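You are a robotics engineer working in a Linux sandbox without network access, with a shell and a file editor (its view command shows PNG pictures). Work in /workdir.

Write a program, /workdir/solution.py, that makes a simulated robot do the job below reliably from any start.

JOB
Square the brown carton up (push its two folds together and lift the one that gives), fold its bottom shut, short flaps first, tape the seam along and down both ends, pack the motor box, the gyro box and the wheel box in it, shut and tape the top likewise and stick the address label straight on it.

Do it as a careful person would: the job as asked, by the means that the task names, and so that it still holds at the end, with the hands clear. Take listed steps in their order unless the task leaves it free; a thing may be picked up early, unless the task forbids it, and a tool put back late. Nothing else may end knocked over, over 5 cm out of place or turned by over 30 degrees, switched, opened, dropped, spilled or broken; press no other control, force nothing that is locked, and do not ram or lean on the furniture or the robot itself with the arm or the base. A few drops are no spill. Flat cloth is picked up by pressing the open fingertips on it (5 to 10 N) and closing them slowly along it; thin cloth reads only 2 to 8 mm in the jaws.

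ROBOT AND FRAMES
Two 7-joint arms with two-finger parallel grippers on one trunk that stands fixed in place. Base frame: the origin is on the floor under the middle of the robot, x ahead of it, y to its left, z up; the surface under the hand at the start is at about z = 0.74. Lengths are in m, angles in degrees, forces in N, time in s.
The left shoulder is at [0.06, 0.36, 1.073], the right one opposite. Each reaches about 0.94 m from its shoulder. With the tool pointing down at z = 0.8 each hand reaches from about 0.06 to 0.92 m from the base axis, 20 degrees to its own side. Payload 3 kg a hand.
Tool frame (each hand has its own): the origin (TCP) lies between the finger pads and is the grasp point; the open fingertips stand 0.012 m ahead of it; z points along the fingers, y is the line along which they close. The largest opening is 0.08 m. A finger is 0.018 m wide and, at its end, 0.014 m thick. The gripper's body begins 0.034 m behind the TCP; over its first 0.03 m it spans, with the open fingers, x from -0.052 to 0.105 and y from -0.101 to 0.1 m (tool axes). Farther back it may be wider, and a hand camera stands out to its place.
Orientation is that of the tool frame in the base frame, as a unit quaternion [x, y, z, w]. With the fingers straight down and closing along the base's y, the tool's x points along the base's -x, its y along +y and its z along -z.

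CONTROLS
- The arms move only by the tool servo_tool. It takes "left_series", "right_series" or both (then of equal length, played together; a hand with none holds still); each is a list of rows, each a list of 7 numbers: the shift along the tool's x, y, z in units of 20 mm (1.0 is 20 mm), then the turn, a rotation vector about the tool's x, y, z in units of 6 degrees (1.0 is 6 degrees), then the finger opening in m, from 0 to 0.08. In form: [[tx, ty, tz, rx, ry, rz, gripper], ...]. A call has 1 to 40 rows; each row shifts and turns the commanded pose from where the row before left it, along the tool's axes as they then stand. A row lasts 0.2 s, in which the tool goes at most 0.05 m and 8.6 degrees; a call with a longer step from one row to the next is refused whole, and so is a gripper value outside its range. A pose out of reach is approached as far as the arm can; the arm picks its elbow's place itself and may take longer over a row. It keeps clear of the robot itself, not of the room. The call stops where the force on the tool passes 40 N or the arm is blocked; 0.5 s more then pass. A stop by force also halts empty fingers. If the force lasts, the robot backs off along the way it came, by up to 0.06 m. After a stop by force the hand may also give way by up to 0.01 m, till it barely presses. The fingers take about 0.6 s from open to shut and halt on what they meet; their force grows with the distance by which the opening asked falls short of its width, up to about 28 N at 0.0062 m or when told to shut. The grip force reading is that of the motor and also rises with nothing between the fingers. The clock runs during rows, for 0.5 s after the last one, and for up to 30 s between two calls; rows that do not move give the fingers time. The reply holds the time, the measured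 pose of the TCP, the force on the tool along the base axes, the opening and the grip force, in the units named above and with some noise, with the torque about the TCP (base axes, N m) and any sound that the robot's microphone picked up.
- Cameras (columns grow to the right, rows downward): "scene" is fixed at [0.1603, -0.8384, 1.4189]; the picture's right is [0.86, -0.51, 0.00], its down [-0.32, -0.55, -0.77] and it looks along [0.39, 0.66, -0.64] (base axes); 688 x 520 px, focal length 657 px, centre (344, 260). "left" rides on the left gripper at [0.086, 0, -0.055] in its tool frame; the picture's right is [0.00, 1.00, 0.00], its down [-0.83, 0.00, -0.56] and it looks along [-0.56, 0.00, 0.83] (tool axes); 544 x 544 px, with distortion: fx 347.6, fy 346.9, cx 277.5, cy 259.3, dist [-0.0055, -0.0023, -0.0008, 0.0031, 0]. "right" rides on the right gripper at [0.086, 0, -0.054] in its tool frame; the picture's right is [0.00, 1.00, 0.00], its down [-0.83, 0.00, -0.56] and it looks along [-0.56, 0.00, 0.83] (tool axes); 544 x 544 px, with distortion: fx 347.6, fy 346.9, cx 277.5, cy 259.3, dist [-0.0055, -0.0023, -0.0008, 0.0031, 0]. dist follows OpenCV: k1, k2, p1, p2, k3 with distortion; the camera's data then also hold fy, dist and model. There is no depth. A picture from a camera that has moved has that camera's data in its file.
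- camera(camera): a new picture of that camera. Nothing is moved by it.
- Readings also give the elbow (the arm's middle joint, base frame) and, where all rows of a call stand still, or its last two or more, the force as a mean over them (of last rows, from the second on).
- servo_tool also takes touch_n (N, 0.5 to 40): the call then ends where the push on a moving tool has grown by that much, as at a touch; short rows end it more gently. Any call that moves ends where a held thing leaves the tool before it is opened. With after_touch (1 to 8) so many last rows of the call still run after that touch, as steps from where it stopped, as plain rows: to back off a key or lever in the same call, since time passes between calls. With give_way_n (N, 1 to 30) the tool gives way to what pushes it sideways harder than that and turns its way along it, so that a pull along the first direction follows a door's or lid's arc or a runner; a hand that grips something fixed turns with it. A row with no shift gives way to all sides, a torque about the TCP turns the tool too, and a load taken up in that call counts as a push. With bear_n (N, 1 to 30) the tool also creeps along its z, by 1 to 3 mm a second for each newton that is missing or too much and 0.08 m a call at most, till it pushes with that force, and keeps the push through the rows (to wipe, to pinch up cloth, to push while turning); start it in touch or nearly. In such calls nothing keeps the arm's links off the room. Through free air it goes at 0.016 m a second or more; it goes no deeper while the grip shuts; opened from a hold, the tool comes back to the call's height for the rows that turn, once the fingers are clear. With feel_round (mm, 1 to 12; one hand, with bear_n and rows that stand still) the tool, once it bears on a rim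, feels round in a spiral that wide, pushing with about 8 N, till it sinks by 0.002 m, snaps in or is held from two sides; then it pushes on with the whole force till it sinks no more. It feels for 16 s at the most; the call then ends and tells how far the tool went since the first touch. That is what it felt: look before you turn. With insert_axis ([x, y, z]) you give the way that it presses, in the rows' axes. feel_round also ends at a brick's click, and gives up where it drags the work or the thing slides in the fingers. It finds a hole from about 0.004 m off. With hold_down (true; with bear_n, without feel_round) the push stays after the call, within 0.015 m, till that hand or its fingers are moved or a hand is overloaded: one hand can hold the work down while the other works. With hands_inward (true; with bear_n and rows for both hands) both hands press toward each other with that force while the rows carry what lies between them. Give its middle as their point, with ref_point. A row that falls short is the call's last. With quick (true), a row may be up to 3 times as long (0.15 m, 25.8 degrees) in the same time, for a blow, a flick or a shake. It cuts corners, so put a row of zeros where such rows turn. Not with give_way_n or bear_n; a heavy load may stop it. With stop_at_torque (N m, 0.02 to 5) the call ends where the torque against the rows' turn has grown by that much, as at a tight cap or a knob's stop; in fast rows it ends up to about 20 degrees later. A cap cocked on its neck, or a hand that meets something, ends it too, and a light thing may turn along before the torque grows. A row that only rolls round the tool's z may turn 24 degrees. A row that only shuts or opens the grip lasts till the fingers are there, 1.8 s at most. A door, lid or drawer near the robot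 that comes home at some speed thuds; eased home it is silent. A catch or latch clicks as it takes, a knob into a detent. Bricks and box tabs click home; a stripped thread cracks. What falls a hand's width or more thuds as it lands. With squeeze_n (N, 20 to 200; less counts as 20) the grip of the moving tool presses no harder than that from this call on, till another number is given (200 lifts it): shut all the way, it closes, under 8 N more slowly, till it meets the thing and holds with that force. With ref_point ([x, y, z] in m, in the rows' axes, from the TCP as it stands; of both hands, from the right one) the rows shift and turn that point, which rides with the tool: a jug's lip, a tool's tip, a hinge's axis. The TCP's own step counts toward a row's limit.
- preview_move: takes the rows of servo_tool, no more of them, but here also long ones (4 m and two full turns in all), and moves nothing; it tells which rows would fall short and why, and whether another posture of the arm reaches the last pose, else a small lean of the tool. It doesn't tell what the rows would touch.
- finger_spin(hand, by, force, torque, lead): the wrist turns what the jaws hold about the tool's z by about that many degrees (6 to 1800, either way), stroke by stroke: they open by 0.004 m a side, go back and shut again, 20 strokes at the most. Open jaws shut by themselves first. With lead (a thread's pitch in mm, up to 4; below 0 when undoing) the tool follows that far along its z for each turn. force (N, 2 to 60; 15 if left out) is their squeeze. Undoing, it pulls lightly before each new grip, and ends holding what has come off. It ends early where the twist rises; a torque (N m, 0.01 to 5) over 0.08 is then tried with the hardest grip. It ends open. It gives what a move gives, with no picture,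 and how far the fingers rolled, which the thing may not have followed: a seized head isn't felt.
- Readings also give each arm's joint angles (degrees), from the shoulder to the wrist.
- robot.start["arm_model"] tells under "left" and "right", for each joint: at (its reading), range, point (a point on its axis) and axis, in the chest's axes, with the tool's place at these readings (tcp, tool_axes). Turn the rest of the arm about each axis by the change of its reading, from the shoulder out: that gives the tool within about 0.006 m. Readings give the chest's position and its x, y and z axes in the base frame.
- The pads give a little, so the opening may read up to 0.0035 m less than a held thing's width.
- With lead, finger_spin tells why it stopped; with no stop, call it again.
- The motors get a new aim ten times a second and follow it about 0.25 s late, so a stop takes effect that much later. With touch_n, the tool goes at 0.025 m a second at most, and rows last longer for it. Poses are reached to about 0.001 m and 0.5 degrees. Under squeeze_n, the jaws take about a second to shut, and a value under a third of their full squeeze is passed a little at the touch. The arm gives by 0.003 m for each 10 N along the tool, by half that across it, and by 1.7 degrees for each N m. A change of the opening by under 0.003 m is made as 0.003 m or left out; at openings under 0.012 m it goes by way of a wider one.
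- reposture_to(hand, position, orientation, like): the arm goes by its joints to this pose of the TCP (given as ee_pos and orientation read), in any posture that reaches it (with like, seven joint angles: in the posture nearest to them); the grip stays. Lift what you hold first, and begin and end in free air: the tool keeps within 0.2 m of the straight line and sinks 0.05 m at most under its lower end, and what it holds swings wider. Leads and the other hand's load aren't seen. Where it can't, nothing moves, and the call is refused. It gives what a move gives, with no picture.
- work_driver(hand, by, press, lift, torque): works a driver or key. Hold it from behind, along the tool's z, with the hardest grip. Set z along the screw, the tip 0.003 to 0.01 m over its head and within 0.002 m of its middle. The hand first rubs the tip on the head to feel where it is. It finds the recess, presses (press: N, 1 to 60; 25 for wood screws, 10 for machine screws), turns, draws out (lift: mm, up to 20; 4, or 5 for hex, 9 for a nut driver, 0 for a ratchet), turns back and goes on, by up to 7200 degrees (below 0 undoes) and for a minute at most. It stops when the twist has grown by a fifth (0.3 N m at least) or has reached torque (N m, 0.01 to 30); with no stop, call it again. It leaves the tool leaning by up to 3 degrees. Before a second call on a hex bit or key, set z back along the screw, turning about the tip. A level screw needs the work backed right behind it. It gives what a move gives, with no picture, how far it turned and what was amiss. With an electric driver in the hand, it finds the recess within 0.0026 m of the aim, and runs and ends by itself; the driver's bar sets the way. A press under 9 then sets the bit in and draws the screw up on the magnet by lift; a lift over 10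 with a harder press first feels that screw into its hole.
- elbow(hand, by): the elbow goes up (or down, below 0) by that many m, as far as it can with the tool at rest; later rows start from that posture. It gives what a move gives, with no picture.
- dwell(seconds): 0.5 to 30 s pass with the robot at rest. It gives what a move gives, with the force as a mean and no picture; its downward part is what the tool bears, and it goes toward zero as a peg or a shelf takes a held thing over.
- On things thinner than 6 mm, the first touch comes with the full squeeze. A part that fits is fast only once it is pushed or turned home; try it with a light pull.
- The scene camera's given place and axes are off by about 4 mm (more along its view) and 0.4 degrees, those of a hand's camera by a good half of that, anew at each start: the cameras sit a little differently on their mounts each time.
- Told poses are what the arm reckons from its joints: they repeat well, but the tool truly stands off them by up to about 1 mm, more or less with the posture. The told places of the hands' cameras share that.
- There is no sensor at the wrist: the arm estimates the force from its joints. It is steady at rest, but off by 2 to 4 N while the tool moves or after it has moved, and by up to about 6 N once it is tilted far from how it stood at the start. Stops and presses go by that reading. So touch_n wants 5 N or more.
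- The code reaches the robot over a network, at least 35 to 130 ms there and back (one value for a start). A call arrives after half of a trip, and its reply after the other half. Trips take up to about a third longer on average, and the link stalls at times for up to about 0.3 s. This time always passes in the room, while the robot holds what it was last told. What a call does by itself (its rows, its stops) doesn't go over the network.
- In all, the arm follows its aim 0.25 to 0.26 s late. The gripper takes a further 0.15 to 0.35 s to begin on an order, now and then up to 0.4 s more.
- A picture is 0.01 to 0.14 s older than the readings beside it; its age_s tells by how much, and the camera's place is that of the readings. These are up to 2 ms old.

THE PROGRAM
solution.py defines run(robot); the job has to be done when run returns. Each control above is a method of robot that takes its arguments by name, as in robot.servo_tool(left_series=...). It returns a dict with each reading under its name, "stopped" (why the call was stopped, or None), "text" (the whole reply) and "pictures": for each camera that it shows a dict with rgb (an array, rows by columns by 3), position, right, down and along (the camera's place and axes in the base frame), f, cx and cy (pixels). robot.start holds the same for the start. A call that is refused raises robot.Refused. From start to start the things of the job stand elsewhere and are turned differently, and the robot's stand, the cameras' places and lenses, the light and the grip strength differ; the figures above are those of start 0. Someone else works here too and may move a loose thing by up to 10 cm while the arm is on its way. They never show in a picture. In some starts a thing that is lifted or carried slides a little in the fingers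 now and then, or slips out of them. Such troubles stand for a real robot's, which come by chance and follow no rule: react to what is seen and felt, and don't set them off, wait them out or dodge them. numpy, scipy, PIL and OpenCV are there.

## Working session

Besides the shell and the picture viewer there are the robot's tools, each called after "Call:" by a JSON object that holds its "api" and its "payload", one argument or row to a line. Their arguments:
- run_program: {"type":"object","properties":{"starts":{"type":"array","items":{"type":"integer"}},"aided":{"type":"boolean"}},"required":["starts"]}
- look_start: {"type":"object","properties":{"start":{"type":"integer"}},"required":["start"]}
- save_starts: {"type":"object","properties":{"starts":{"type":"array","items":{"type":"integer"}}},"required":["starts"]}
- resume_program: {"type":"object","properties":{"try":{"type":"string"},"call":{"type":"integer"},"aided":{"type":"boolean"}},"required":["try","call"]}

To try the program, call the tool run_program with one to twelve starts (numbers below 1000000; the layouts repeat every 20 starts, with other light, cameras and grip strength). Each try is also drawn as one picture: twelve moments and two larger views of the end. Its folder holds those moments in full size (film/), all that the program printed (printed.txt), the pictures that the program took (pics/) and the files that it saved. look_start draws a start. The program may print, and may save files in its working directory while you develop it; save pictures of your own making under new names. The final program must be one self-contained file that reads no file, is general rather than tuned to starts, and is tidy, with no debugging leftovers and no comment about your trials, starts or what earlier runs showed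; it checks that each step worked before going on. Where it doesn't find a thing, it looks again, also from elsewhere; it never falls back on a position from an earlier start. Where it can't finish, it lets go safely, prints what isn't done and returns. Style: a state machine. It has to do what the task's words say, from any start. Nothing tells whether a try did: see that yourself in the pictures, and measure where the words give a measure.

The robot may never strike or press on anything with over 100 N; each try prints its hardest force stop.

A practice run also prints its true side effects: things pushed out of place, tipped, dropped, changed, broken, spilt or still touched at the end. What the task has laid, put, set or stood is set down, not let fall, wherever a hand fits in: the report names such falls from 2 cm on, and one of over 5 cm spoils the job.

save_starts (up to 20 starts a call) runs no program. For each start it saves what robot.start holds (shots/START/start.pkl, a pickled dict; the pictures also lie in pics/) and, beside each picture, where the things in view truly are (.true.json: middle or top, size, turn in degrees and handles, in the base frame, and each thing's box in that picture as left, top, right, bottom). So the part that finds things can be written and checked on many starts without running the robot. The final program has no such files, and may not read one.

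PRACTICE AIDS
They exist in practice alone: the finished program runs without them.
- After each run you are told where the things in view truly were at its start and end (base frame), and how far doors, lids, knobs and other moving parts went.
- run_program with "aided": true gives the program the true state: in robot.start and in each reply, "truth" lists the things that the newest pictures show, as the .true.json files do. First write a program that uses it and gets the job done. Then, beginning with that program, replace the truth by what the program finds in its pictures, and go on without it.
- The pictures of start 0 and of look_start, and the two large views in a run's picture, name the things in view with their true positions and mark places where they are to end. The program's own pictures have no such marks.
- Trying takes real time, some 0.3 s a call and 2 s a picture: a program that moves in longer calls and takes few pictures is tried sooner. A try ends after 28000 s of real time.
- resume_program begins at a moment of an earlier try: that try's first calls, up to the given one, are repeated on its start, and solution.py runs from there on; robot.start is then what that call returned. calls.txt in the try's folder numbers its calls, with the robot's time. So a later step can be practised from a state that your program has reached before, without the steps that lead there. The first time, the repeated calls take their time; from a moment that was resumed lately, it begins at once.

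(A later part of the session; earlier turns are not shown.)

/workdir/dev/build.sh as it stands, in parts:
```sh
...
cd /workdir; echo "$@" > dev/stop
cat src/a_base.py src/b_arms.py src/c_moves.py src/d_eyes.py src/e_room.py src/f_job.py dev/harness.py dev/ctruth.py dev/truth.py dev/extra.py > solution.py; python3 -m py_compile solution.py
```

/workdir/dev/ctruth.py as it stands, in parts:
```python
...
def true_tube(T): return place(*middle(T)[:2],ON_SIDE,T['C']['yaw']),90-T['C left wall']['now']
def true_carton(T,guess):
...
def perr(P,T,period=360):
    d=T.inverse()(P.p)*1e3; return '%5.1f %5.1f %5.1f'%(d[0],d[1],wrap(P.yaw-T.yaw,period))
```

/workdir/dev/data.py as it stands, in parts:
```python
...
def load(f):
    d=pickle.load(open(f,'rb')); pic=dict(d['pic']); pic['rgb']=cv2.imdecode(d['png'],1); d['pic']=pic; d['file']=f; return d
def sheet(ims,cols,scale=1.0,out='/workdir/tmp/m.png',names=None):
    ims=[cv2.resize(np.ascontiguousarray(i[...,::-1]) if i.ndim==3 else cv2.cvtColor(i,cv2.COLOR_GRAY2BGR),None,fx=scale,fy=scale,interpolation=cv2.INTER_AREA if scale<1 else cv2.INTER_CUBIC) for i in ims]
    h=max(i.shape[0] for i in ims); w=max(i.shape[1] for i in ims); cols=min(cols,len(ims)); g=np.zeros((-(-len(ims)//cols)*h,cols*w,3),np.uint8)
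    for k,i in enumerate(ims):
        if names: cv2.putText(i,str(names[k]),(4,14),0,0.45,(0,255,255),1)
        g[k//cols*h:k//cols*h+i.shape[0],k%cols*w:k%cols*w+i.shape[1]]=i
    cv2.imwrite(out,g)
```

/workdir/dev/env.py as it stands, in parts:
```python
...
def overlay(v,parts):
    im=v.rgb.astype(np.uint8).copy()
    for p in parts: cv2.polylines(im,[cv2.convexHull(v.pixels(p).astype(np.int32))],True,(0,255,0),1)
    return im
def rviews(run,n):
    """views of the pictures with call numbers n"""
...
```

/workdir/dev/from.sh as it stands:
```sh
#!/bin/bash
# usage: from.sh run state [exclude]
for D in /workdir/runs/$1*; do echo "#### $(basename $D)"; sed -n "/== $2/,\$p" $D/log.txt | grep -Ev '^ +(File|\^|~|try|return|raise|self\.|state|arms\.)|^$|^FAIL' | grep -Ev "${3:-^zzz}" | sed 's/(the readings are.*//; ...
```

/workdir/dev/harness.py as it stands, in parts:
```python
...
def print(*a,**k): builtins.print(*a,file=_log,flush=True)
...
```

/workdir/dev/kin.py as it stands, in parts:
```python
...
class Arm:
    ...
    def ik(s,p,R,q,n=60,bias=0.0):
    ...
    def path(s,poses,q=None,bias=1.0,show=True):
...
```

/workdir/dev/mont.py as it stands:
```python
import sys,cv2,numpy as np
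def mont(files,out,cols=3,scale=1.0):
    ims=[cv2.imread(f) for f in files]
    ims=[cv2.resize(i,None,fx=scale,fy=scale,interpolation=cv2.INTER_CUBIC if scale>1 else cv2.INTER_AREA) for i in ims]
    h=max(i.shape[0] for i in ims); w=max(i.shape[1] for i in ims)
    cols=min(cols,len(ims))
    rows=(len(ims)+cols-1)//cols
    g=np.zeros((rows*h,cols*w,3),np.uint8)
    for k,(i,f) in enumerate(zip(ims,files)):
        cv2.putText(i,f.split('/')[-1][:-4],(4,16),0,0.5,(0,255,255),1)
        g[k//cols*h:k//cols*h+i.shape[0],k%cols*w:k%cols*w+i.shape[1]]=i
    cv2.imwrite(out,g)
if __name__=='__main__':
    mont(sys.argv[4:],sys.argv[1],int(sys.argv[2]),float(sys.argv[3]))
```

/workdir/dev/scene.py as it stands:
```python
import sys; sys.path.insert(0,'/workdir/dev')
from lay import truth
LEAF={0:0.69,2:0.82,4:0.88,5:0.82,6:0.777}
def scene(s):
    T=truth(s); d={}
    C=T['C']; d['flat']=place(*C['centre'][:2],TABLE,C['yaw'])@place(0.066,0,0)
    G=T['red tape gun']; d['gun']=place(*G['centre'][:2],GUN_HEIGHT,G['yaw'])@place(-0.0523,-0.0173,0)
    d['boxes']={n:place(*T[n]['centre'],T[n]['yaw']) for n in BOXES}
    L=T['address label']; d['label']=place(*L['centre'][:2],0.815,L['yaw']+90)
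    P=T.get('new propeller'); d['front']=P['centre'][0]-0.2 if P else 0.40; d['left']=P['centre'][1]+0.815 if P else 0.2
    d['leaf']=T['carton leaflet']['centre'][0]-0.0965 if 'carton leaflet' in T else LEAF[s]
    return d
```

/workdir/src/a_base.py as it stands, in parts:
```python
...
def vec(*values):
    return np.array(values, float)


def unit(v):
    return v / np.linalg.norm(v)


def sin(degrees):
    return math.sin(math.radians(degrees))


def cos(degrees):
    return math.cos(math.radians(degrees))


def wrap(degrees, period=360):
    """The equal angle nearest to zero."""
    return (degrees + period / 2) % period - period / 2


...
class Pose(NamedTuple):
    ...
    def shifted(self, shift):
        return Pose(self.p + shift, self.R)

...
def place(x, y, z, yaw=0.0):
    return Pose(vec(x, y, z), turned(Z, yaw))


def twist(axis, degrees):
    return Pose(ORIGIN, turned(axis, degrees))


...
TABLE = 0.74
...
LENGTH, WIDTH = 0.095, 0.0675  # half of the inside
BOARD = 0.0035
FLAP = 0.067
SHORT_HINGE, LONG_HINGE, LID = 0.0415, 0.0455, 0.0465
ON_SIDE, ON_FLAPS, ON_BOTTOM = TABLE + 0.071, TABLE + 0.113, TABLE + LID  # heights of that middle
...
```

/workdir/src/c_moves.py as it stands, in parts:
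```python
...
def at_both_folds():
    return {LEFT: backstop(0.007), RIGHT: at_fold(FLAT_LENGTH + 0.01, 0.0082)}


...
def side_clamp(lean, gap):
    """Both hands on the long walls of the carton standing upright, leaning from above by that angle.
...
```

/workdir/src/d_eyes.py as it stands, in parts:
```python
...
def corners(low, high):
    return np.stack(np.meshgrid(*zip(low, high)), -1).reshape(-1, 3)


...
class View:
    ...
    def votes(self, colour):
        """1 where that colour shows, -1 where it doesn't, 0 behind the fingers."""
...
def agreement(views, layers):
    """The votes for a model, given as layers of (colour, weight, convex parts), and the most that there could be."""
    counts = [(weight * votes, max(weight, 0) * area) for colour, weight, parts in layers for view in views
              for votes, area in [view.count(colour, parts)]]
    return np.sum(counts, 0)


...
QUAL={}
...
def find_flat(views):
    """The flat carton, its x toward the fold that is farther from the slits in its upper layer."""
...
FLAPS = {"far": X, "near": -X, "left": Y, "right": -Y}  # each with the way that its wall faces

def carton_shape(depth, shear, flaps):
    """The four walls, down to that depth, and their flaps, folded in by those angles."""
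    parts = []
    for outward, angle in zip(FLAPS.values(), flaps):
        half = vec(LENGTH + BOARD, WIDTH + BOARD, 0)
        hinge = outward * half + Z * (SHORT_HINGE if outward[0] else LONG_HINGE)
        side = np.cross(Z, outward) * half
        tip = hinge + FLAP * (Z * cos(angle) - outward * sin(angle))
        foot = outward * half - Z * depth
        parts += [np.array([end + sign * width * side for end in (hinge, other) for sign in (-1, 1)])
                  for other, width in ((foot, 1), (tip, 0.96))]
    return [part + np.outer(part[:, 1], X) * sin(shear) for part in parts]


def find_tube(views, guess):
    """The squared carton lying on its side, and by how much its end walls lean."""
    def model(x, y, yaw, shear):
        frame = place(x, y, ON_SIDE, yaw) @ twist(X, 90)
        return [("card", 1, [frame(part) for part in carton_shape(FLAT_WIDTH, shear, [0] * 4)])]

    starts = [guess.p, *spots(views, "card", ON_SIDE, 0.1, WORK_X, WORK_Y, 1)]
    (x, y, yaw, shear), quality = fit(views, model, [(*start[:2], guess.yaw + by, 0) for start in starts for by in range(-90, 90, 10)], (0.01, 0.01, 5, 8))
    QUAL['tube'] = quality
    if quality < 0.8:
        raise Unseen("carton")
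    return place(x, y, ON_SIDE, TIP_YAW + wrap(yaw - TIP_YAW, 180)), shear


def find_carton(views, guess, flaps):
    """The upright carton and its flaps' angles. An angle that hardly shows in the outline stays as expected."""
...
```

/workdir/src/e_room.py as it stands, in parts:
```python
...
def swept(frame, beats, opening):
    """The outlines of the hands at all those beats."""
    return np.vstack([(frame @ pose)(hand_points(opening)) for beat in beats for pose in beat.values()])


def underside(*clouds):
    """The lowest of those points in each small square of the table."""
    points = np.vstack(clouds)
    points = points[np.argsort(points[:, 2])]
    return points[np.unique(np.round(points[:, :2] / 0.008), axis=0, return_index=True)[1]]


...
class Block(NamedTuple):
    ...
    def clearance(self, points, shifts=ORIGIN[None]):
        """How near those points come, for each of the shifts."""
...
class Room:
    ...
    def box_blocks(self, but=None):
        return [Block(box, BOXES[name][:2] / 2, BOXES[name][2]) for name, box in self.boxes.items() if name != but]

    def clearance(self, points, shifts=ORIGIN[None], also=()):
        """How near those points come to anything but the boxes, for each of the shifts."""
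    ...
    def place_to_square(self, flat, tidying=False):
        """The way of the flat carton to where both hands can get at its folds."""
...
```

Call:
{"api": "run_program", "payload": {
  "starts": [20,22,29],
  "aided": true
}}

```text
start 20: the program ran to its end; ended at 99 s after 61 calls; force stops 1, the hardest at 40 N; side effects: none; picture: runs/059_start20/film.png
truly, at the start (base frame, m): brown carton middle [0.479, -0.247, 0.742], turned -110.0 degrees; motor box middle [0.318, -0.075, 0.758], turned 129.0 degrees; brown carton inside top [0.443, -0.234, 0.811], turned -110.0 degrees; gyro box middle [0.344, 0.023, 0.753], turned 149.0 degrees; wheel box middle [0.497, -0.043, 0.755], turned 80.0 degrees; address label middle [0.575, -0.051, 0.815], turned -88.0 degrees; label feeder middle [0.613, -0.049, 0.777], turned -88.0 degrees; brown carton back wall middle [0.433, -0.374, 0.75], turned to 178.0 degrees (shut 90.0, open 0.0); brown carton back top flap middle [0.507, -0.401, 0.75], turned to 0.0 degrees (shut 90.0, open 0.0); brown carton right wall middle [0.423, -0.4, 0.744], turned to 2.0 degrees (shut 90.0, open 0.0); brown carton right top flap middle [0.494, -0.426, 0.744], turned to -0.0 degrees (shut 90.0, open 0.0); red tape gun middle [0.544, -0.534, 0.769], turned -4.0 degrees; brown carton back bottom flap middle [0.358, -0.347, 0.75], turned to 0.0 degrees (shut 90.0, open 0.0); brown carton right bottom flap middle [0.352, -0.374, 0.744], turned to -0.0 degrees (shut 90.0, open 0.0); brown carton left bottom flap middle [0.418, -0.195, 0.748], turned to 0.0 degrees (shut 90.0, open 0.0); brown carton left wall middle [0.488, -0.221, 0.748], turned to 2.0 degrees (shut 90.0, open 0.0)
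truly, at the end (base frame, m): brown carton middle [0.429, -0.206, 0.742], turned -80.0 degrees; motor box middle [0.318, -0.075, 0.758], turned 129.0 degrees; brown carton inside top [0.391, -0.212, 0.811], turned -80.0 degrees; gyro box middle [0.344, 0.023, 0.753], turned 149.0 degrees; address label middle [0.575, -0.051, 0.815], turned -88.0 degrees; brown carton left wall middle [0.425, -0.179, 0.748], turned to 2.0 degrees (shut 90.0, open 0.0); brown carton left top flap middle [0.499, -0.166, 0.748], turned to 0.0 degrees (shut 90.0, open 0.0); brown carton left bottom flap middle [0.351, -0.192, 0.748], turned to 0.0 degrees (shut 90.0, open 0.0); brown carton right bottom flap middle [0.383, -0.379, 0.744], turned to 0.0 degrees (shut 90.0, open 0.0); brown carton back wall middle [0.452, -0.339, 0.75], turned to 178.0 degrees (shut 90.0, open 0.0); red tape gun middle [0.544, -0.534, 0.769], turned -4.0 degrees; brown carton front top flap middle [0.507, -0.192, 0.742], turned to 0.1 degrees (shut 90.0, open 0.0); brown carton back bottom flap middle [0.375, -0.352, 0.75], turned to 0.0 degrees (shut 90.0, open 0.0); brown carton front bottom flap middle [0.351, -0.219, 0.742], turned to 0.1 degrees (shut 90.0, open 0.0); brown carton back top flap middle [0.53, -0.325, 0.75], turned to 0.0 degrees (shut 90.0, open 0.0); label feeder middle [0.613, -0.049, 0.777], turned -88.0 degrees
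truly, parts that move: brown carton back wall turns from 90 (shut) to 0 (open) degrees: 178 at the start, 178 to 178 on the way, 178 at the end; brown carton back top flap turns from 90 (shut) to 0 (open) degrees: 0 at the start, 0 to 0 on the way, 0 at the end; brown carton right wall turns from 90 (shut) to 0 (open) degrees: 2 at the start, 2 to 2 on the way, 2 at the end; brown carton right top flap turns from 90 (shut) to 0 (open) degrees: -0 at the start, -0 to -0 on the way, -0 at the end; brown carton back bottom flap turns from 90 (shut) to 0 (open) degrees: 0 at the start, 0 to 0 on the way, 0 at the end; brown carton right bottom flap turns from 90 (shut) to 0 (open) degrees: -0 at the start, -0 to -0 on the way, 0 at the end; brown carton left bottom flap turns from 90 (shut) to 0 (open) degrees: 0 at the start, 0 to 0 on the way, 0 at the end; brown carton left wall turns from 90 (shut) to 0 (open) degrees: 2 at the start, 2 to 2 on the way, 2 at the end

start 22: the program ran to its end; ended at 405 s after 180 calls; force stops 0; side effects: none; picture: runs/059_start22/film.png
truly, at the start (base frame, m): brown carton middle [0.539, -0.096, 0.742], turned -80.0 degrees; motor box middle [0.446, 0.088, 0.758], turned 33.0 degrees; brown carton inside top [0.501, -0.103, 0.811], turned -80.0 degrees; gyro box middle [0.455, 0.21, 0.753], turned 88.0 degrees; wheel box middle [0.644, 0.141, 0.755], turned 132.0 degrees; address label middle [0.699, 0.009, 0.815], turned -102.0 degrees; brown carton back wall middle [0.563, -0.229, 0.75], turned to 178.0 degrees (shut 90.0, open 0.0); label feeder middle [0.736, 0.001, 0.777], turned -102.0 degrees; brown carton back bottom flap middle [0.486, -0.243, 0.75], turned to 0.0 degrees (shut 90.0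, open 0.0); brown carton right bottom flap middle [0.494, -0.27, 0.744], turned to -0.0 degrees (shut 90.0, open 0.0); brown carton back top flap middle [0.641, -0.214, 0.75], turned to 0.0 degrees (shut 90.0, open 0.0); red tape gun middle [0.566, -0.394, 0.769], turned 18.0 degrees; brown carton front bottom flap middle [0.461, -0.11, 0.742], turned to 0.0 degrees (shut 90.0, open 0.0); brown carton left wall middle [0.534, -0.069, 0.748], turned to 2.0 degrees (shut 90.0, open 0.0); brown carton left bottom flap middle [0.46, -0.083, 0.748], turned to 0.0 degrees (shut 90.0, open 0.0); brown carton front top flap middle [0.617, -0.082, 0.742], turned to 0.0 degrees (shut 90.0, open 0.0)
truly, at the end (base frame, m): brown carton middle [0.48, -0.069, 0.786], turned 6.0 degrees; motor box middle [0.446, 0.088, 0.758], turned 33.0 degrees; brown carton inside top [0.488, -0.137, 0.748], turned 6.0 degrees; gyro box middle [0.455, 0.21, 0.753], turned 88.0 degrees; wheel box middle [0.644, 0.141, 0.755], turned 132.0 degrees; address label middle [0.699, 0.009, 0.815], turned -102.0 degrees; brown carton back top flap middle [0.505, -0.231, 0.854], turned to -48.5 degrees (shut 90.0, open 0.0); brown carton left top flap middle [0.395, -0.148, 0.862], turned to -0.0 degrees (shut 90.0, open 0.0); brown carton right top flap middle [0.587, -0.127, 0.862], turned to -0.0 degrees (shut 90.0, open 0.0); brown carton front top flap middle [0.478, -0.043, 0.854], turned to -47.3 degrees (shut 90.0, open 0.0); brown carton back wall middle [0.502, -0.206, 0.786], turned to 92.9 degrees (shut 90.0, open 0.0); brown carton left wall middle [0.395, -0.148, 0.786], turned to 87.1 degrees (shut 90.0, open 0.0); brown carton right wall middle [0.587, -0.127, 0.786], turned to 87.1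 degrees (shut 90.0, open 0.0); brown carton left bottom flap middle [0.429, -0.142, 0.746], turned to 90.0 degrees (shut 90.0, open 0.0); brown carton right bottom flap middle [0.553, -0.132, 0.746], turned to 90.0 degrees (shut 90.0, open 0.0); brown carton back bottom flap middle [0.498, -0.171, 0.742], turned to 90.1 degrees (shut 90.0, open 0.0)
truly, parts that move: brown carton back wall turns from 90 (shut) to 0 (open) degrees: 178 at the start, 50.4 to 178 on the way, 92.9 at the end; brown carton back bottom flap turns from 90 (shut) to 0 (open) degrees: 0 at the start, -1.5 to 90.6 on the way, 90.1 at the end; brown carton right bottom flap turns from 90 (shut) to 0 (open) degrees: -0 at the start, -0 to 154.3 on the way, 90 at the end; brown carton back top flap turns from 90 (shut) to 0 (open) degrees: 0 at the start, -85.2 to 2.3 on the way, -48.5 at the end; brown carton front bottom flap turns from 90 (shut) to 0 (open) degrees: 0 at the start, -1.4 to 90.6 on the way, 90.3 at the end; brown carton left wall turns from 90 (shut) to 0 (open) degrees: 2 at the start, 2 to 129.6 on the way, 87.1 at the end; brown carton left bottom flap turns from 90 (shut) to 0 (open) degrees: 0 at the start, 0 to 154 on the way, 90 at the end; brown carton front top flap turns from 90 (shut) to 0 (open) degrees: 0 at the start, -83.2 to 1.9 on the way, -47.3 at the end

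start 29: the program ran to its end; ended at 388 s after 172 calls; force stops 0; side effects: parcel is still touched; parcel back is still touched; picture: runs/059_start29/film.png
truly, at the start (base frame, m): brown carton middle [0.391, -0.061, 0.742], turned -82.0 degrees; motor box middle [0.33, 0.179, 0.758], turned -30.0 degrees; brown carton inside top [0.353, -0.067, 0.811], turned -82.0 degrees; gyro box middle [0.378, 0.26, 0.753], turned 171.0 degrees; wheel box middle [0.455, 0.127, 0.755], turned 27.0 degrees; address label middle [0.579, 0.188, 0.815], turned -115.0 degrees; brown carton back top flap middle [0.487, -0.185, 0.75], turned to 0.0 degrees (shut 90.0, open 0.0); carton leaflet middle [0.809, -0.067, 0.873], turned -90.0 degrees; brown carton front top flap middle [0.469, -0.051, 0.742], turned to 0.0 degrees (shut 90.0, open 0.0); brown carton left top flap middle [0.462, -0.024, 0.748], turned to 0.0 degrees (shut 90.0, open 0.0); red tape gun middle [0.54, -0.335, 0.769], turned 1.0 degrees; brown carton back wall middle [0.409, -0.195, 0.75], turned to 178.0 degrees (shut 90.0, open 0.0); label feeder middle [0.613, 0.172, 0.777], turned -115.0 degrees; brown carton left wall middle [0.387, -0.034, 0.748], turned to 2.0 degrees (shut 90.0, open 0.0); brown carton back bottom flap middle [0.33, -0.206, 0.75], turned to 0.0 degrees (shut 90.0, open 0.0); brown carton front bottom flap middle [0.312, -0.072, 0.742], turned to 0.0 degrees (shut 90.0, open 0.0)
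truly, at the end (base frame, m): brown carton middle [0.457, -0.005, 0.918], turned 22.0 degrees; brown carton back wall middle [0.515, -0.13, 0.905], turned to 92.9 degrees (shut 90.0, open 0.0); brown carton back top flap middle [0.519, -0.136, 0.984], turned to 0.8 degrees (shut 90.0, open 0.0); brown carton front top flap middle [0.461, -0.011, 0.997], turned to 0.5 degrees (shut 90.0, open 0.0); brown carton left wall middle [0.397, -0.104, 0.913], turned to 87.1 degrees (shut 90.0, open 0.0); brown carton right wall middle [0.576, -0.03, 0.911], turned to 87.1 degrees (shut 90.0, open 0.0); brown carton left top flap middle [0.4, -0.111, 0.988], turned to -0.0 degrees (shut 90.0, open 0.0); brown carton right top flap middle [0.579, -0.036, 0.986], turned to -0.0 degrees (shut 90.0, open 0.0); label feeder middle [0.613, 0.172, 0.777], turned -115.0 degrees; carton leaflet middle [0.809, -0.067, 0.873], turned -90.0 degrees; new propeller middle [0.449, -0.51, 0.765], turned 0.0 degrees
truly, parts that move: brown carton back top flap turns from 90 (shut) to 0 (open) degrees: 0 at the start, 0 to 1.8 on the way, 0.8 at the end; brown carton front top flap turns from 90 (shut) to 0 (open) degrees: 0 at the start, -0.2 to 2.1 on the way, 0.5 at the end; brown carton left top flap turns from 90 (shut) to 0 (open) degrees: 0 at the start, 0 to 0 on the way, -0 at the end; brown carton back wall turns from 90 (shut) to 0 (open) degrees: 178 at the start, 51.2 to 178 on the way, 92.9 at the end; brown carton left wall turns from 90 (shut) to 0 (open) degrees: 2 at the start, 2 to 128.8 on the way, 87.1 at the end; brown carton back bottom flap turns from 90 (shut) to 0 (open) degrees: 0 at the start, -1.5 to 90.4 on the way, 90.1 at the end; brown carton front bottom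 flap turns from 90 (shut) to 0 (open) degrees: 0 at the start, -1.3 to 90.5 on the way, 90.4 at the end; brown carton left bottom flap turns from 90 (shut) to 0 (open) degrees: 0 at the start, 0 to 156.5 on the way, 94.2 at the end
```

```bash
cd /workdir; dev/from.sh 059 fold_long 'SOUND.*rip'
```

```text
#### 059_start20
#### 059_start22
== fold_long_flaps call 96 t=215
   107 carton at 0.527 -0.097 15 err   0.9   1.6   1.1 flaps 52 76 50 52 (92 92 51 51) sh 87.1 q0.91
== take_gun call 108 t=244
   111 tape gun at 0.523 -0.427 18 err   0.7  -0.8   0.4 q0.92
   113 tape gun at 0.520 -0.427 18 err  -1.5   0.1   0.1 q0.89
== tape call 116 t=261
   SOUND 135 ['snap']
== put_gun_back call 138 t=309
== check_tape call 147 t=326
   150 carton at 0.528 -0.096 15 err   1.1   1.1   0.4 flaps 90 90 86 86 (92 92 90 90) sh 87.1 q0.95
== turn_over call 151 t=332
   squeeze 11.7 [-1.5 13.8 -0.1] [  4.  -12.7  -1.1]
   squeeze 12.1 [ 1.  14.  -2.6] [  3.1 -12.   -1.9]
== splay call 165 t=372
   168 carton at 0.493 -0.137 6 err   1.6   2.6   0.2 flaps 0 0 4 8 (-0 -0 1 1) sh 87.1 q0.97
   177 carton at 0.492 -0.136 -1 err   0.9   1.1  -6.5 flaps 2 4 3 3 (-0 -0 -47 -48) sh 87.1 q0.94
    expect(max(self.flaps["left"], self.flaps["right"]) < -25, "a long flap did not stay open")
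<run_path>.Trouble: a long flap did not stay open
  180 t=403  l[0.562 -0.033 1.002] F[1 -1 1] g79.5 j4=103| r[0.426 -0.238 1.001] F[0 1 -0] g79.9 j4=162|  bbf=90.1 btf=-48.5 ftf=-47.3 lbf=90 lw=87.1 rbf=90 | C [0.48, -0
      l [  39   19   -5  103   20   59 -100] elbow [0.21 0.25 1.34]
      r [ 15 -28   1 162  18  36 -54] elbow [-0.01 -0.38  1.39]
end 180 403.3
#### 059_start29
== fold_long_flaps call 107 t=242
   118 carton at 0.529 -0.045 17 err   2.7   1.7   0.5 flaps 62 72 54 54 (93 90 51 51) sh 87.1 q0.92
== take_gun call 119 t=271
   122 tape gun at 0.486 -0.353 -4 err   0.8  -2.2   0.3 q0.92
   124 tape gun at 0.482 -0.351 -4 err  -3.6  -0.7   0.5 q0.87
== tape call 127 t=288
   SOUND 145 ['snap']
== put_gun_back call 148 t=335
== check_tape call 156 t=351
   159 carton at 0.530 -0.043 18 err   3.0   1.6   0.6 flaps 90 90 88 88 (94 91 90 90) sh 87.1 q0.95
== turn_over call 160 t=359
   squeeze 11.4 [-4.4 13.3 -3.8] [  5.2 -12.1  -1.7]
   squeeze 11.5 [-4.5 15.5 -4. ] [  3.5 -12.4  -2.9]
   NOTE 169 ['left hand out of reach, : row 5 (row 5: joint 6, 7 at its end ; short by 0.015 m and 1.0 degrees)']
<run_path>.Trouble: a pose was out of reach
  172 t=388  l[0.453 0.009 0.939] F[-7 11 -3] g60.0 j4=155| r[0.517 -0.149 0.927] F[7 -8 -3] g60.2 j4=126|  bbf=90.1 fbf=90.4 lbf=94.2 lw=87.1 rbf=90.6 | C [0.457, -0.005
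      l [ 139  -52 -105  155    1  -32  119] elbow [0.31 0.47 1.25]
      r [  7  17   0 126  60  74  37] elbow [ 0.23 -0.34  1.35]
end 172 388.0
```

```bash
cd /workdir; dev/from.sh 059_start20 place_flat | tail -12; tail -22 runs/059_start20/calls.txt | cut -c1-150; cat > tmp/f5.py <<'E'
exec(open('/workdir/dev/env.py').read())
V=rviews('059_start22',(176,177)); g=V[0].carton
P,F=find_carton(V,g,dict(far=0,near=0,left=-47,right=-47)); print(P.p,P.yaw,F,QUAL)
ims=[overlay(v,[P(p) for p in carton_shape(P.p[2]-TABLE,QUAL['shear'],list(F.values()))]) for v in V]
sheet(ims,2,0.8)
E
python3 tmp/f5.py
```

```text
   38 carton at 0.441 -0.277 98 err   0.1  -0.7  -0.5 q0.97
== place_flat call 44 t=76
   46 carton at 0.440 -0.275 99 err   0.7  -1.5  -0.3 q0.97
== place_flat call 52 t=88
   54 carton at 0.441 -0.274 100 err   0.2  -0.3  -0.3 q0.98
== square_up call 55 t=93
   STOP 58 stopped in row 3 (right hand): the force on the tool passed its limit at 40 N 
<run_path>.Trouble: a move was stopped: stopped in row 3 (right hand): the force on the tool passed its limit at 40 N
  61 t=99  l[0.410 -0.094 0.758] F[-2 -1 1] g39.6 j4=123| r[0.470 -0.454 0.755] F[1 -0 -0] g39.9 j4=143|  lw=2 | C [0.429, -0.206, 0.742] yaw -80.0 tilt 0
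      l [ 53  35   0 123   7  18 -34] elbow [0.21 0.16 1.28]
      r [-48  28  28 143  12  24  47] elbow [ 0.23 -0.49  1.32]
end 61 99.0
40 70.9 s servo_tool
41 72.1 s servo_tool
42 73.2 s servo_tool
43 74.4 s servo_tool
44 75.5 s dwell
45 77.9 s servo_tool
46 78.0 s camera
47 81.9 s servo_tool
48 83.3 s servo_tool
49 84.5 s servo_tool
50 85.5 s servo_tool
51 86.6 s servo_tool
52 87.7 s dwell
53 90.2 s servo_tool
54 90.2 s camera
55 92.8 s dwell
56 97.4 s servo_tool
57 97.5 s camera
58 99.0 s servo_tool
59 99.1 s camera
60 99.1 s camera
61 99.2 s camera
[ 0.492 -0.136  0.786] -0.5405592286599561 {'far': 2, 'near': 4, 'left': 3, 'right': 3} {'carton': np.float64(0.935597251731339), 'shear': np.float64(-8.28021325061398)}
```

View /workdir/tmp/m.png

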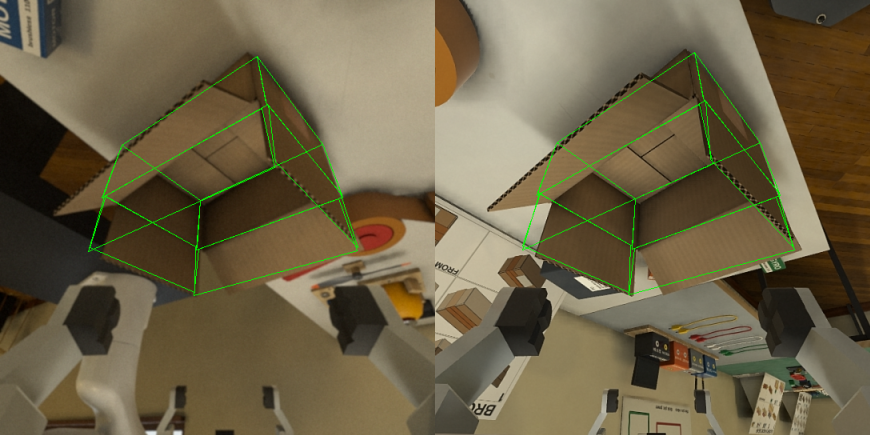

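```bash
cd /workdir; dev/from.sh 059_start20 place_flat | head -8; cat > tmp/f5.py <<'E'
exec(open('/workdir/dev/env.py').read())
V=rviews('059_start22',(176,177)); g=V[0].carton; T={**V[0].T,**V[1].T}
P,F=true_carton(T,g); print(P.p,P.yaw,F)
for sh in (-3,0,3): print(sh,agreement(V,[("card",1,[P(p) for p in carton_shape(P.p[2]-TABLE,sh,list(F.values()))])]))
Q,G=find_carton(V,g,dict(far=0,near=0,left=-47,right=-47));print(agreement(V,[("card",1,[Q(p) for p in carton_shape(P.p[2]-TABLE,QUAL['shear'],list(G.values()))])]))
ims=[overlay(v,[P(p) for p in carton_shape(P.p[2]-TABLE,3,list(F.values()))]) for v in V]+[((v.votes('card')+1)*127).astype(np.uint8) for v in V]
sheet(ims,2,0.8)
E
python3 tmp/f5.py
```

```text
#### 059_start20
== place_flat call 20 t=38
   22 carton at 0.455 -0.311 70 err  -0.2  -0.4  -0.2 q0.97
== place_flat call 28 t=51
   30 carton at 0.442 -0.280 94 err  -0.1  -0.1  -0.2 q0.97
== place_flat call 36 t=63
   38 carton at 0.441 -0.277 98 err   0.1  -0.7  -0.5 q0.97
== place_flat call 44 t=76
[ 0.491 -0.138  0.786] 5.999999999999999 {'far': -0.0, 'near': -0.0, 'left': -47.3, 'right': -48.5}
-3 [106505.011 113527.   ]
0 [105333.515 110726.   ]
3 [101279.542 107944.   ]
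[117724.331 125828.   ]
```

View /workdir/tmp/m.png

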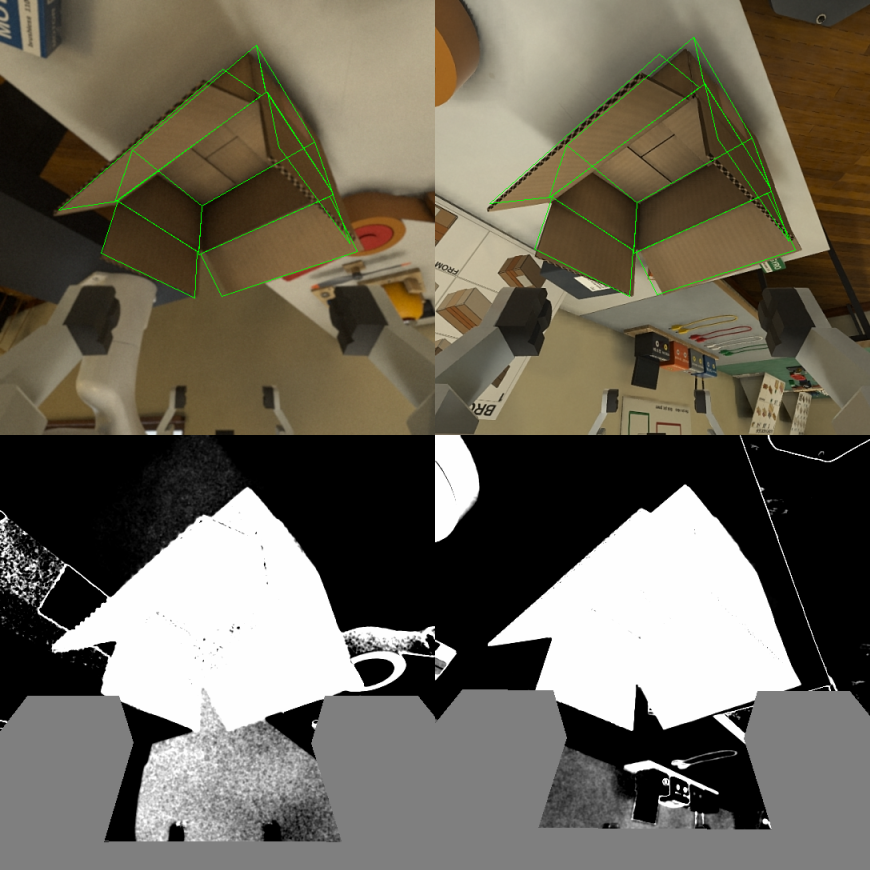

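```bash
cd /workdir; python3 - <<'E'
p='src/d_eyes.py'; s=open(p).read()
a=s.index('def carton_shape'); b=s.index('def find_tube')
s=s[:a]+'''def carton_shape(depth, shear, flaps):
    """The body, down to that depth, and the flaps, folded in by those angles."""
    half = vec(LENGTH + BOARD, WIDTH + BOARD, 0)
    parts = [corners(-half - depth * Z, half + SHORT_HINGE * Z)]
    for outward, angle in zip(FLAPS.values(), flaps):
        hinge = outward * half + Z * (SHORT_HINGE if outward[0] else LONG_HINGE)
        tip = hinge + FLAP * (Z * cos(angle) - outward * sin(angle))
        side = np.cross(Z, outward) * half
        parts.append(np.array([hinge - side, hinge + side, tip - 0.96 * side, tip + 0.96 * side]))
        parts.append(np.array([end + sign * side for end in (hinge, outward * half) for sign in (-1, 1)]))
    return [part + np.outer(part[:, 1], X) * sin(shear) for part in parts]


'''+s[b:]
s=s.replace('''        parts.append(np.array([end + sign * side for end in (hinge, outward * half) for sign in (-1, 1)]))
''','').replace("half + SHORT_HINGE * Z)]","half + LONG_HINGE * Z)]")
open(p,'w').write(s)
E
cat >> dev/env.py <<'E'
import pickle
def unplain(o):
    if type(o) is tuple and len(o)==3 and isinstance(o[0],str):
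        if o[0]=='__pose__': return Pose(o[1],o[2])
        if o[0]=='__obj__': x=object.__new__(globals()[o[1]]); x.__dict__.update(unplain(o[2])); return x
    if isinstance(o,dict): return {k:unplain(v) for k,v in o.items()}
    if type(o) in(list,tuple): return type(o)(unplain(v) for v in o)
    return o
def ck(run,n): return unplain(pickle.load(open(glob.glob('/workdir/runs/%s/ck_%03d_*.pkl'%(run,n))[0],'rb'))['job'])
E
cat > tmp/f5.py <<'E'
exec(open('/workdir/dev/env.py').read())
for run,n,fl in (('059_start22',177,(0,0,-47,-47)),('059_start22',177,(0,0,0,0)),('059_start22',168,(0,0,0,0)),('059_start22',168,(0,0,-47,-47)),('059_start22',107,(60,60,50,50)),('059_start29',159,(90,)*4),('056_start20',80,(0,)*4),('056_start29',81,(0,)*4)):
    V=rviews(run,(n-1,n)); g=V[0].carton; T={**V[0].T,**V[1].T}
    P,F=find_carton(V,g,dict(zip(FLAPS,fl))); print(n,F,perr(P,true_carton(T,P)[0]),np.round([QUAL['carton'],QUAL['shear']],2))
for run,n in (('056_start20',49),('056_start23',57),('056_start29',50),('056_start24',61)):
    V=rviews(run,(n-1,n)); T={**V[0].T,**V[1].T}; Q,sh=true_tube(T); P,s=find_tube(V,Q); print(perr(P,Q),round(s,1),round(sh,1),QUAL['tube'])
J=ck('059_start20',55); R=J['room']; f=J['flat']
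for h,p in at_both_folds().items():
    pts=underside(swept(f,[{h:p}],0.04)); print(h,R.clearance(pts),[b.clearance(pts) for b in R.box_blocks()])
print(R.gun.p,R.gun.yaw,R.place_to_square(f).score)
E
python3 tmp/f5.py; python3 dev/mont.py tmp/m.png 2 0.8 runs/059_start20/pics/*0{59,60,61}*.png; ls runs/059_start20/pics | tail -8
```

```text
177 {'far': -2, 'near': 0, 'left': -47, 'right': -47}   1.0   1.3   1.3 [0.96 0.19]
177 {'far': -2, 'near': 0, 'left': -48, 'right': -48}   0.7   1.2   0.9 [ 0.96 -0.15]
168 {'far': -2, 'near': 0, 'left': 0, 'right': 0}   1.7   2.7   1.0 [ 0.96 -0.98]
168 {'far': -2, 'near': 0, 'left': -27, 'right': -27}   1.3   2.2   0.3 [ 0.91 -0.67]
107 {'far': 50, 'near': 76, 'left': 54, 'right': 54}   0.6   1.8   1.5 [0.91 5.61]
159 {'far': 90, 'near': 90, 'left': 90, 'right': 90}   3.0   1.6   0.5 [0.95 4.49]
80 {'far': 0, 'near': 0, 'left': 30, 'right': 0}  -1.5  -3.9   1.7 [ 0.9  -1.27]
81 {'far': 0, 'near': 0, 'left': 0, 'right': -2}   1.5  -3.2  -0.6 [ 0.79 -0.38]
 -0.1   2.5  -0.6 3.2 3.5 0.9546929092180383
 -1.8   1.8  -0.7 6.2 6.7 0.9556222803784096
 -2.0   1.7   0.0 7.7 8.2 0.9493688997446412
  0.4  -0.8   0.1 1.4 1.2 0.9536079379892418
left [0.019] [array([0.016]), array([0.02]), array([0.02])]
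right [0.001] [array([0.02]), array([0.02]), array([0.02])]
[ 0.493 -0.549  0.769] -3.1037577583881553 0.009324344686278536
072_left.json
072_left.png
075_scene.json
075_scene.png
076_left.json
076_left.png
077_right.json
077_right.png[ WARN:0@0.010] global loadsave.cpp:275 findDecoder imread_('runs/059_start20/pics/*059*.png'): can't open/read file: check file path/integrity
[ WARN:0@0.010] global loadsave.cpp:275 findDecoder imread_('runs/059_start20/pics/*060*.png'): can't open/read file: check file path/integrity
[ WARN:0@0.010] global loadsave.cpp:275 findDecoder imread_('runs/059_start20/pics/*061*.png'): can't open/read file: check file path/integrity
Traceback (most recent call last):
  File "/workdir/dev/mont.py", line 14, in <module>
    mont(sys.argv[4:],sys.argv[1],int(sys.argv[2]),float(sys.argv[3]))
    ~~~~^^^^^^^^^^^^^^^^^^^^^^^^^^^^^^^^^^^^^^^^^^^^^^^^^^^^^^^^^^^^^^
  File "/workdir/dev/mont.py", line 4, in mont
    ims=[cv2.resize(i,None,fx=scale,fy=scale,interpolation=cv2.INTER_CUBIC if scale>1 else cv2.INTER_AREA) for i in ims]
         ~~~~~~~~~~^^^^^^^^^^^^^^^^^^^^^^^^^^^^^^^^^^^^^^^^^^^^^^^^^^^^^^^^^^^^^^^^^^^^^^^^^^^^^^^^^^^^^^^
cv2.error: OpenCV(4.12.0) /io/opencv/modules/imgproc/src/resize.cpp:4208: error: (-215:Assertion failed) !ssize.empty() in function 'resize'
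```

```bash
cd /workdir; cat > tmp/f5.py <<'E'
exec(open('/workdir/dev/env.py').read())
for n,m in ((20,22),(28,30),(36,38),(44,46),(52,54)):
    R=ck('059_start20',n)['room']; V=rviews('059_start20',(m,)); f=find_flat(V); p=R.place_to_square(f)
    print(f.p,round(f.yaw,1),'->',[(w.p[:2],round(w.yaw)) for w in p.way],round(p.score,4))
E
python3 tmp/f5.py
```

```text
[ 0.456 -0.309  0.74 ] -110.2 -> [(array([ 0.44, -0.27]), -77)] 0.0053
[ 0.442 -0.277  0.74 ] -86.2 -> [(array([ 0.44, -0.27]), -77)] 0.0086
[ 0.44  -0.274  0.74 ] -82.5 -> [(array([ 0.44, -0.27]), -77)] 0.0091
[ 0.44  -0.272  0.74 ] -81.3 -> [(array([ 0.44, -0.27]), -77)] 0.0092
[ 0.44  -0.271  0.74 ] -80.3 -> [(array([ 0.44, -0.27]), -77)] 0.0093
```

```bash
cd /workdir; cat > tmp/f6.py <<'E'
exec(open('/workdir/dev/env.py').read())
for D in sorted(glob.glob('/workdir/runs/05[1-9]_start*')):
    cks=sorted(glob.glob(D+'/ck_*_place_flat.pkl')); fs=sorted(glob.glob(D+'/data/*_place_flat_right.pkl'))
    if len(fs)<2 or len(cks)!=len(fs): continue
    P=[]
    for f in fs:
        t=load(f)['T'].get('C')
        P.append(place(*t['centre'][:2],TABLE,t['yaw'])@place(0.066,0,0) if t else None)
    for i in range(1,len(fs)):
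        g=unplain(pickle.load(open(cks[i],'rb'))['job'])['flat']; a,b=P[i-1],P[i]
        if a and b: print(D[-11:],'cmd %4.0f mm %5.1f deg | short %4.1f mm %5.1f deg'%(1e3*np.linalg.norm((g.p-a.p)[:2]),wrap(g.yaw-a.yaw),1e3*(g.p-b.p)@unit((g.p-a.p)*(X+Y)),wrap(g.yaw-b.yaw)*np.sign(wrap(g.yaw-a.yaw))))
E
python3 tmp/f6.py
```

```text
051_start20 cmd   42 mm  33.0 deg | short -0.4 mm   2.0 deg
051_start23 cmd   81 mm  64.0 deg | short  4.1 mm   9.0 deg
051_start23 cmd   25 mm  14.0 deg | short  1.1 mm   1.0 deg
051_start26 cmd   22 mm   3.0 deg | short  2.3 mm   0.0 deg
051_start29 cmd   40 mm -25.0 deg | short -0.3 mm   1.0 deg
055_start20 cmd   42 mm  33.0 deg | short  2.8 mm   3.0 deg
055_start21 cmd   68 mm -36.0 deg | short  2.8 mm   1.0 deg
055_start22 cmd   91 mm -22.0 deg | short  3.5 mm   2.0 deg
055_start23 cmd   81 mm  64.0 deg | short -0.0 mm   3.0 deg
055_start23 cmd   25 mm   8.0 deg | short -0.9 mm   0.0 deg
055_start24 cmd   92 mm -40.0 deg | short  7.8 mm   3.0 deg
055_start24 cmd    8 mm  -3.0 deg | short  5.1 mm  -0.0 deg
055_start29 cmd   40 mm -25.0 deg | short  0.0 mm   3.0 deg
056_start20 cmd   42 mm  33.0 deg | short  3.5 mm   4.0 deg
056_start21 cmd   68 mm -36.0 deg | short  3.1 mm   3.0 deg
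056_start22 cmd   91 mm -22.0 deg | short  4.3 mm   1.0 deg
056_start23 cmd   81 mm  64.0 deg | short  5.0 mm   9.0 deg
056_start23 cmd   26 mm  14.0 deg | short  1.1 mm   1.0 deg
056_start24 cmd   88 mm -40.0 deg | short  6.5 mm  -0.0 deg
056_start29 cmd   40 mm -25.0 deg | short  0.6 mm   2.0 deg
058_start20 cmd   42 mm  33.0 deg | short  3.5 mm   4.0 deg
058_start22 cmd   91 mm -22.0 deg | short  3.4 mm   1.0 deg
058_start24 cmd   88 mm -40.0 deg | short  6.1 mm   1.0 deg
058_start29 cmd   40 mm -25.0 deg | short -1.8 mm  -0.0 deg
059_start20 cmd   42 mm  33.0 deg | short  6.9 mm   9.0 deg
059_start20 cmd    7 mm   9.0 deg | short  3.5 mm   5.0 deg
059_start20 cmd    4 mm   5.0 deg | short  1.6 mm   4.0 deg
059_start20 cmd    2 mm   4.0 deg | short  1.0 mm   3.0 deg
059_start22 cmd   91 mm -22.0 deg | short  4.3 mm   1.0 deg
059_start29 cmd   40 mm -25.0 deg | short  1.3 mm   3.0 deg
```

```bash
cd /workdir; cat > tmp/k12.py <<'E'
import sys; sys.path.insert(0,'/workdir/dev')
import kin
exec(''.join(open('/workdir/src/'+f).read() for f in ('a_base.py','b_arms.py','c_moves.py')))
def handy(x,y): x-=0.52; y+=0.17; return 16-115*x+55*y-180*y*y
def solve(A,P,q0):
    return A.ik(P.p,P.R,q0,n=80,bias=0.5)
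for x,y in [(0.48,-0.06),(0.53,-0.05),(0.58,-0.06),(0.52,-0.17),(0.48,-0.17),(0.48,-0.28),(0.57,-0.3)]:
  yaw=handy(x,y); print(x,y,round(yaw))
  C=place(x,y,ON_FLAPS,yaw); up=C@twist(Y,180); high=place(x,y,0.96,yaw); goal=place(x,y,ON_BOTTOM,yaw)
  for h,A in((LEFT,kin.L),(RIGHT,kin.Rr)):
    st=[up@side_clamp(-45,0)[h],high@twist(Y,180)@side_clamp(-1,0)[h],high@twist(Y,-90)@side_clamp(-1,0)[h],high@side_clamp(-1,0)[h],high@side_clamp(30,0)[h],goal@side_clamp(30,0)[h]]
    for q0 in ([25,10,0,130,100,30,-100],[25,10,0,130,0,0,0]) if h==LEFT else ([0,10,0,130,60,60,-120],):
        q,ok=solve(A,st[0],q0)
        out=A.path([(P.p,P.R) for P in st],q=q,show=False,bias=0.5)
        print('  ',h[0],*['%s%s'%('' if ok else 'BAD',np.round(q[3:]).astype(int)) for q,ok in (out[0],out[1],out[3],out[4],out[5])])
E
OMP_NUM_THREADS=1 python3 tmp/k12.py
```

```text
0.48 -0.06 24
   l [ 138  130   25 -147] [ 153  143   74 -169] [154 141  71  10] [146 128  30  36] [140 143  44   7]
   l [152  -8 -32 -41] BAD[156 -23 -32 -92] BAD[157 -21 -32  88] BAD[157  26 -32  98] BAD[149   2 -32  88]
   r [ 128   52   54 -141] [ 119   64   93 -147] [119  70 102  32] [125  58  79  42] [121  63  69  27]
0.53 -0.05 19
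   l [ 132  112   26 -141] [ 143  128   74 -163] [143 123  62  11] [139 110  35  42] [132 125  39  12]
   l [143 -21 -18 -42] [142 -58 -27 -50] BAD[149 -24 -20  93] [144  54 -20  64] [141  14 -27  74]
   r [ 122   54   53 -137] [ 115   69   90 -145] [115  75  98  35] [120  61  76  45] [115  66  67  30]
0.58 -0.06 13
   l [ 123   93   28 -133] [ 130  116   70 -158] [130 110  59  19] [129  95  37  48] [121 107  34  21]
   l [131 -22  -4 -51] BAD[ 137   -3   -5 -104] [130 109  58  18] [129  95  37  48] [121 107  34  21]
   r [ 117   55   52 -134] [ 111   72   88 -143] [111  77  95  37] [116  63  74  48] [110  68  66  33]
0.52 -0.17 16
   l [ 118  111   20 -134] [ 131  137   66 -164] [128 128  43  -3] [124 115  22  40] [118 132  33  15]
   l [130 -16 -17 -36] BAD[132 -42 -32 -60] BAD[135 -27 -28 101] [132  47 -24  73] [128  15 -30  79]
   r [ 128   50   58 -144] [ 118   61   97 -148] [117  67 106  31] [124  55  83  40] [120  60  73  25]
0.48 -0.17 21
   l [ 124  127   22 -136] [ 139  149   67 -168] [136 141  46 -16] [130 132  22  32] [126 147  39  14]
   l [137  -7 -27 -33] BAD[142 -21 -32 -88] BAD[143 -20 -32  91] BAD[142  29 -32  99] BAD[135   5 -32  94]
   r [ 132   48   58 -147] [ 121   57   99 -150] [121  63 109  29] [128  52  84  37] [124  57  73  22]
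0.48 -0.28 12
   l [ 106  107   14 -124] [ 120  143   59 -166] [117 135  40  -8] [112 118  16  41] [106 136  28  19]
   l [119 -13 -15 -31] BAD[121 -32 -32 -67] [123 -26 -32 103] [119  48 -25  75] [116  18 -30  82]
   r [ 134   45   61 -151] [ 121   53  103 -151] [121  59 113  26] [129  48  88  34] [125  54  76  19]
0.57 -0.3 0
   l [  89   67   26 -104] [  94  103   46 -152] [ 95 100  43  28] [95 78 30 66] [86 88 28 46]
   l [ 95   7  11 -69] [  94   99   42 -153] [ 95 100  43  28] [95 78 30 66] [86 88 28 46]
   r [ 125   52   59 -144] [ 115   64   99 -147] [115  69 107  32] [121  56  83  40] [117  62  74  26]
```

```bash
cd /workdir; cat > tmp/k13.py <<'E'
exec(open('tmp/k12.py').read().split('for x,y in')[0])
A=kin.L
for x,y in [(0.48,-0.06),(0.58,-0.06),(0.52,-0.17),(0.48,-0.28),(0.57,-0.3)]:
  yaw=handy(x,y); up=place(x,y,ON_FLAPS,yaw)@twist(Y,180)
  for like in ([45,15,0,130,90,30,-125],[65,20,-20,125,90,35,-115]):
    P=up.shifted(0.16*Z)@side_clamp(-45,0.04)[LEFT]; q,ok=A.ik(P.p,P.R,like,n=80); P=up@side_clamp(-45,0)[LEFT]; (q2,ok2),=A.path([(P.p,P.R)],q=q,bias=0,show=False)
    print(x,y,ok,np.round(q).astype(int),A.fk(q)[2][3].round(2),ok2,np.round(q2).astype(int))
E
OMP_NUM_THREADS=1 python3 tmp/k13.py
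```

```text
0.48 -0.06 True [  44  -14   -1  151   89   15 -106] [0.06 0.36 1.4 ] True [  45   15   -3  137  131   23 -150]
0.48 -0.06 True [  66  -15  -22  151   87   10 -105] [0.08 0.38 1.4 ] True [  68   17  -25  139  130   27 -144]
0.58 -0.06 True [  36    2  -10  132   71   36 -107] [0.14 0.32 1.39] True [  36   26   -6  123   96   33 -132]
0.58 -0.06 True [  58    3  -31  132   72   36 -108] [0.14 0.31 1.39] True [  55   28  -26  123  101   40 -131]
0.52 -0.17 True [  46    3   -1  132   80   21 -101] [0.13 0.29 1.38] True [  46   28    0  118  112   20 -133]
0.52 -0.17 True [  68    4  -23  132   81   22 -101] [0.13 0.28 1.38] True [  66   29  -20  120  113   28 -128]
0.48 -0.28 True [ 53  12   2 121  76  16 -92] [0.15 0.24 1.36] True [  51   36    6  106  106   13 -125]
0.48 -0.28 True [ 73  13 -19 121  81  20 -94] [0.13 0.23 1.36] True [  70   36  -15  107  110   22 -119]
0.57 -0.3 True [ 46  27  -4  99  62  38 -93] [0.21 0.21 1.32] True [  45   47    2   89   73   30 -106]
0.57 -0.3 True [ 62  29 -23  98  72  44 -96] [0.19 0.18 1.31] True [  58   48  -16   88   85   38 -108]
```

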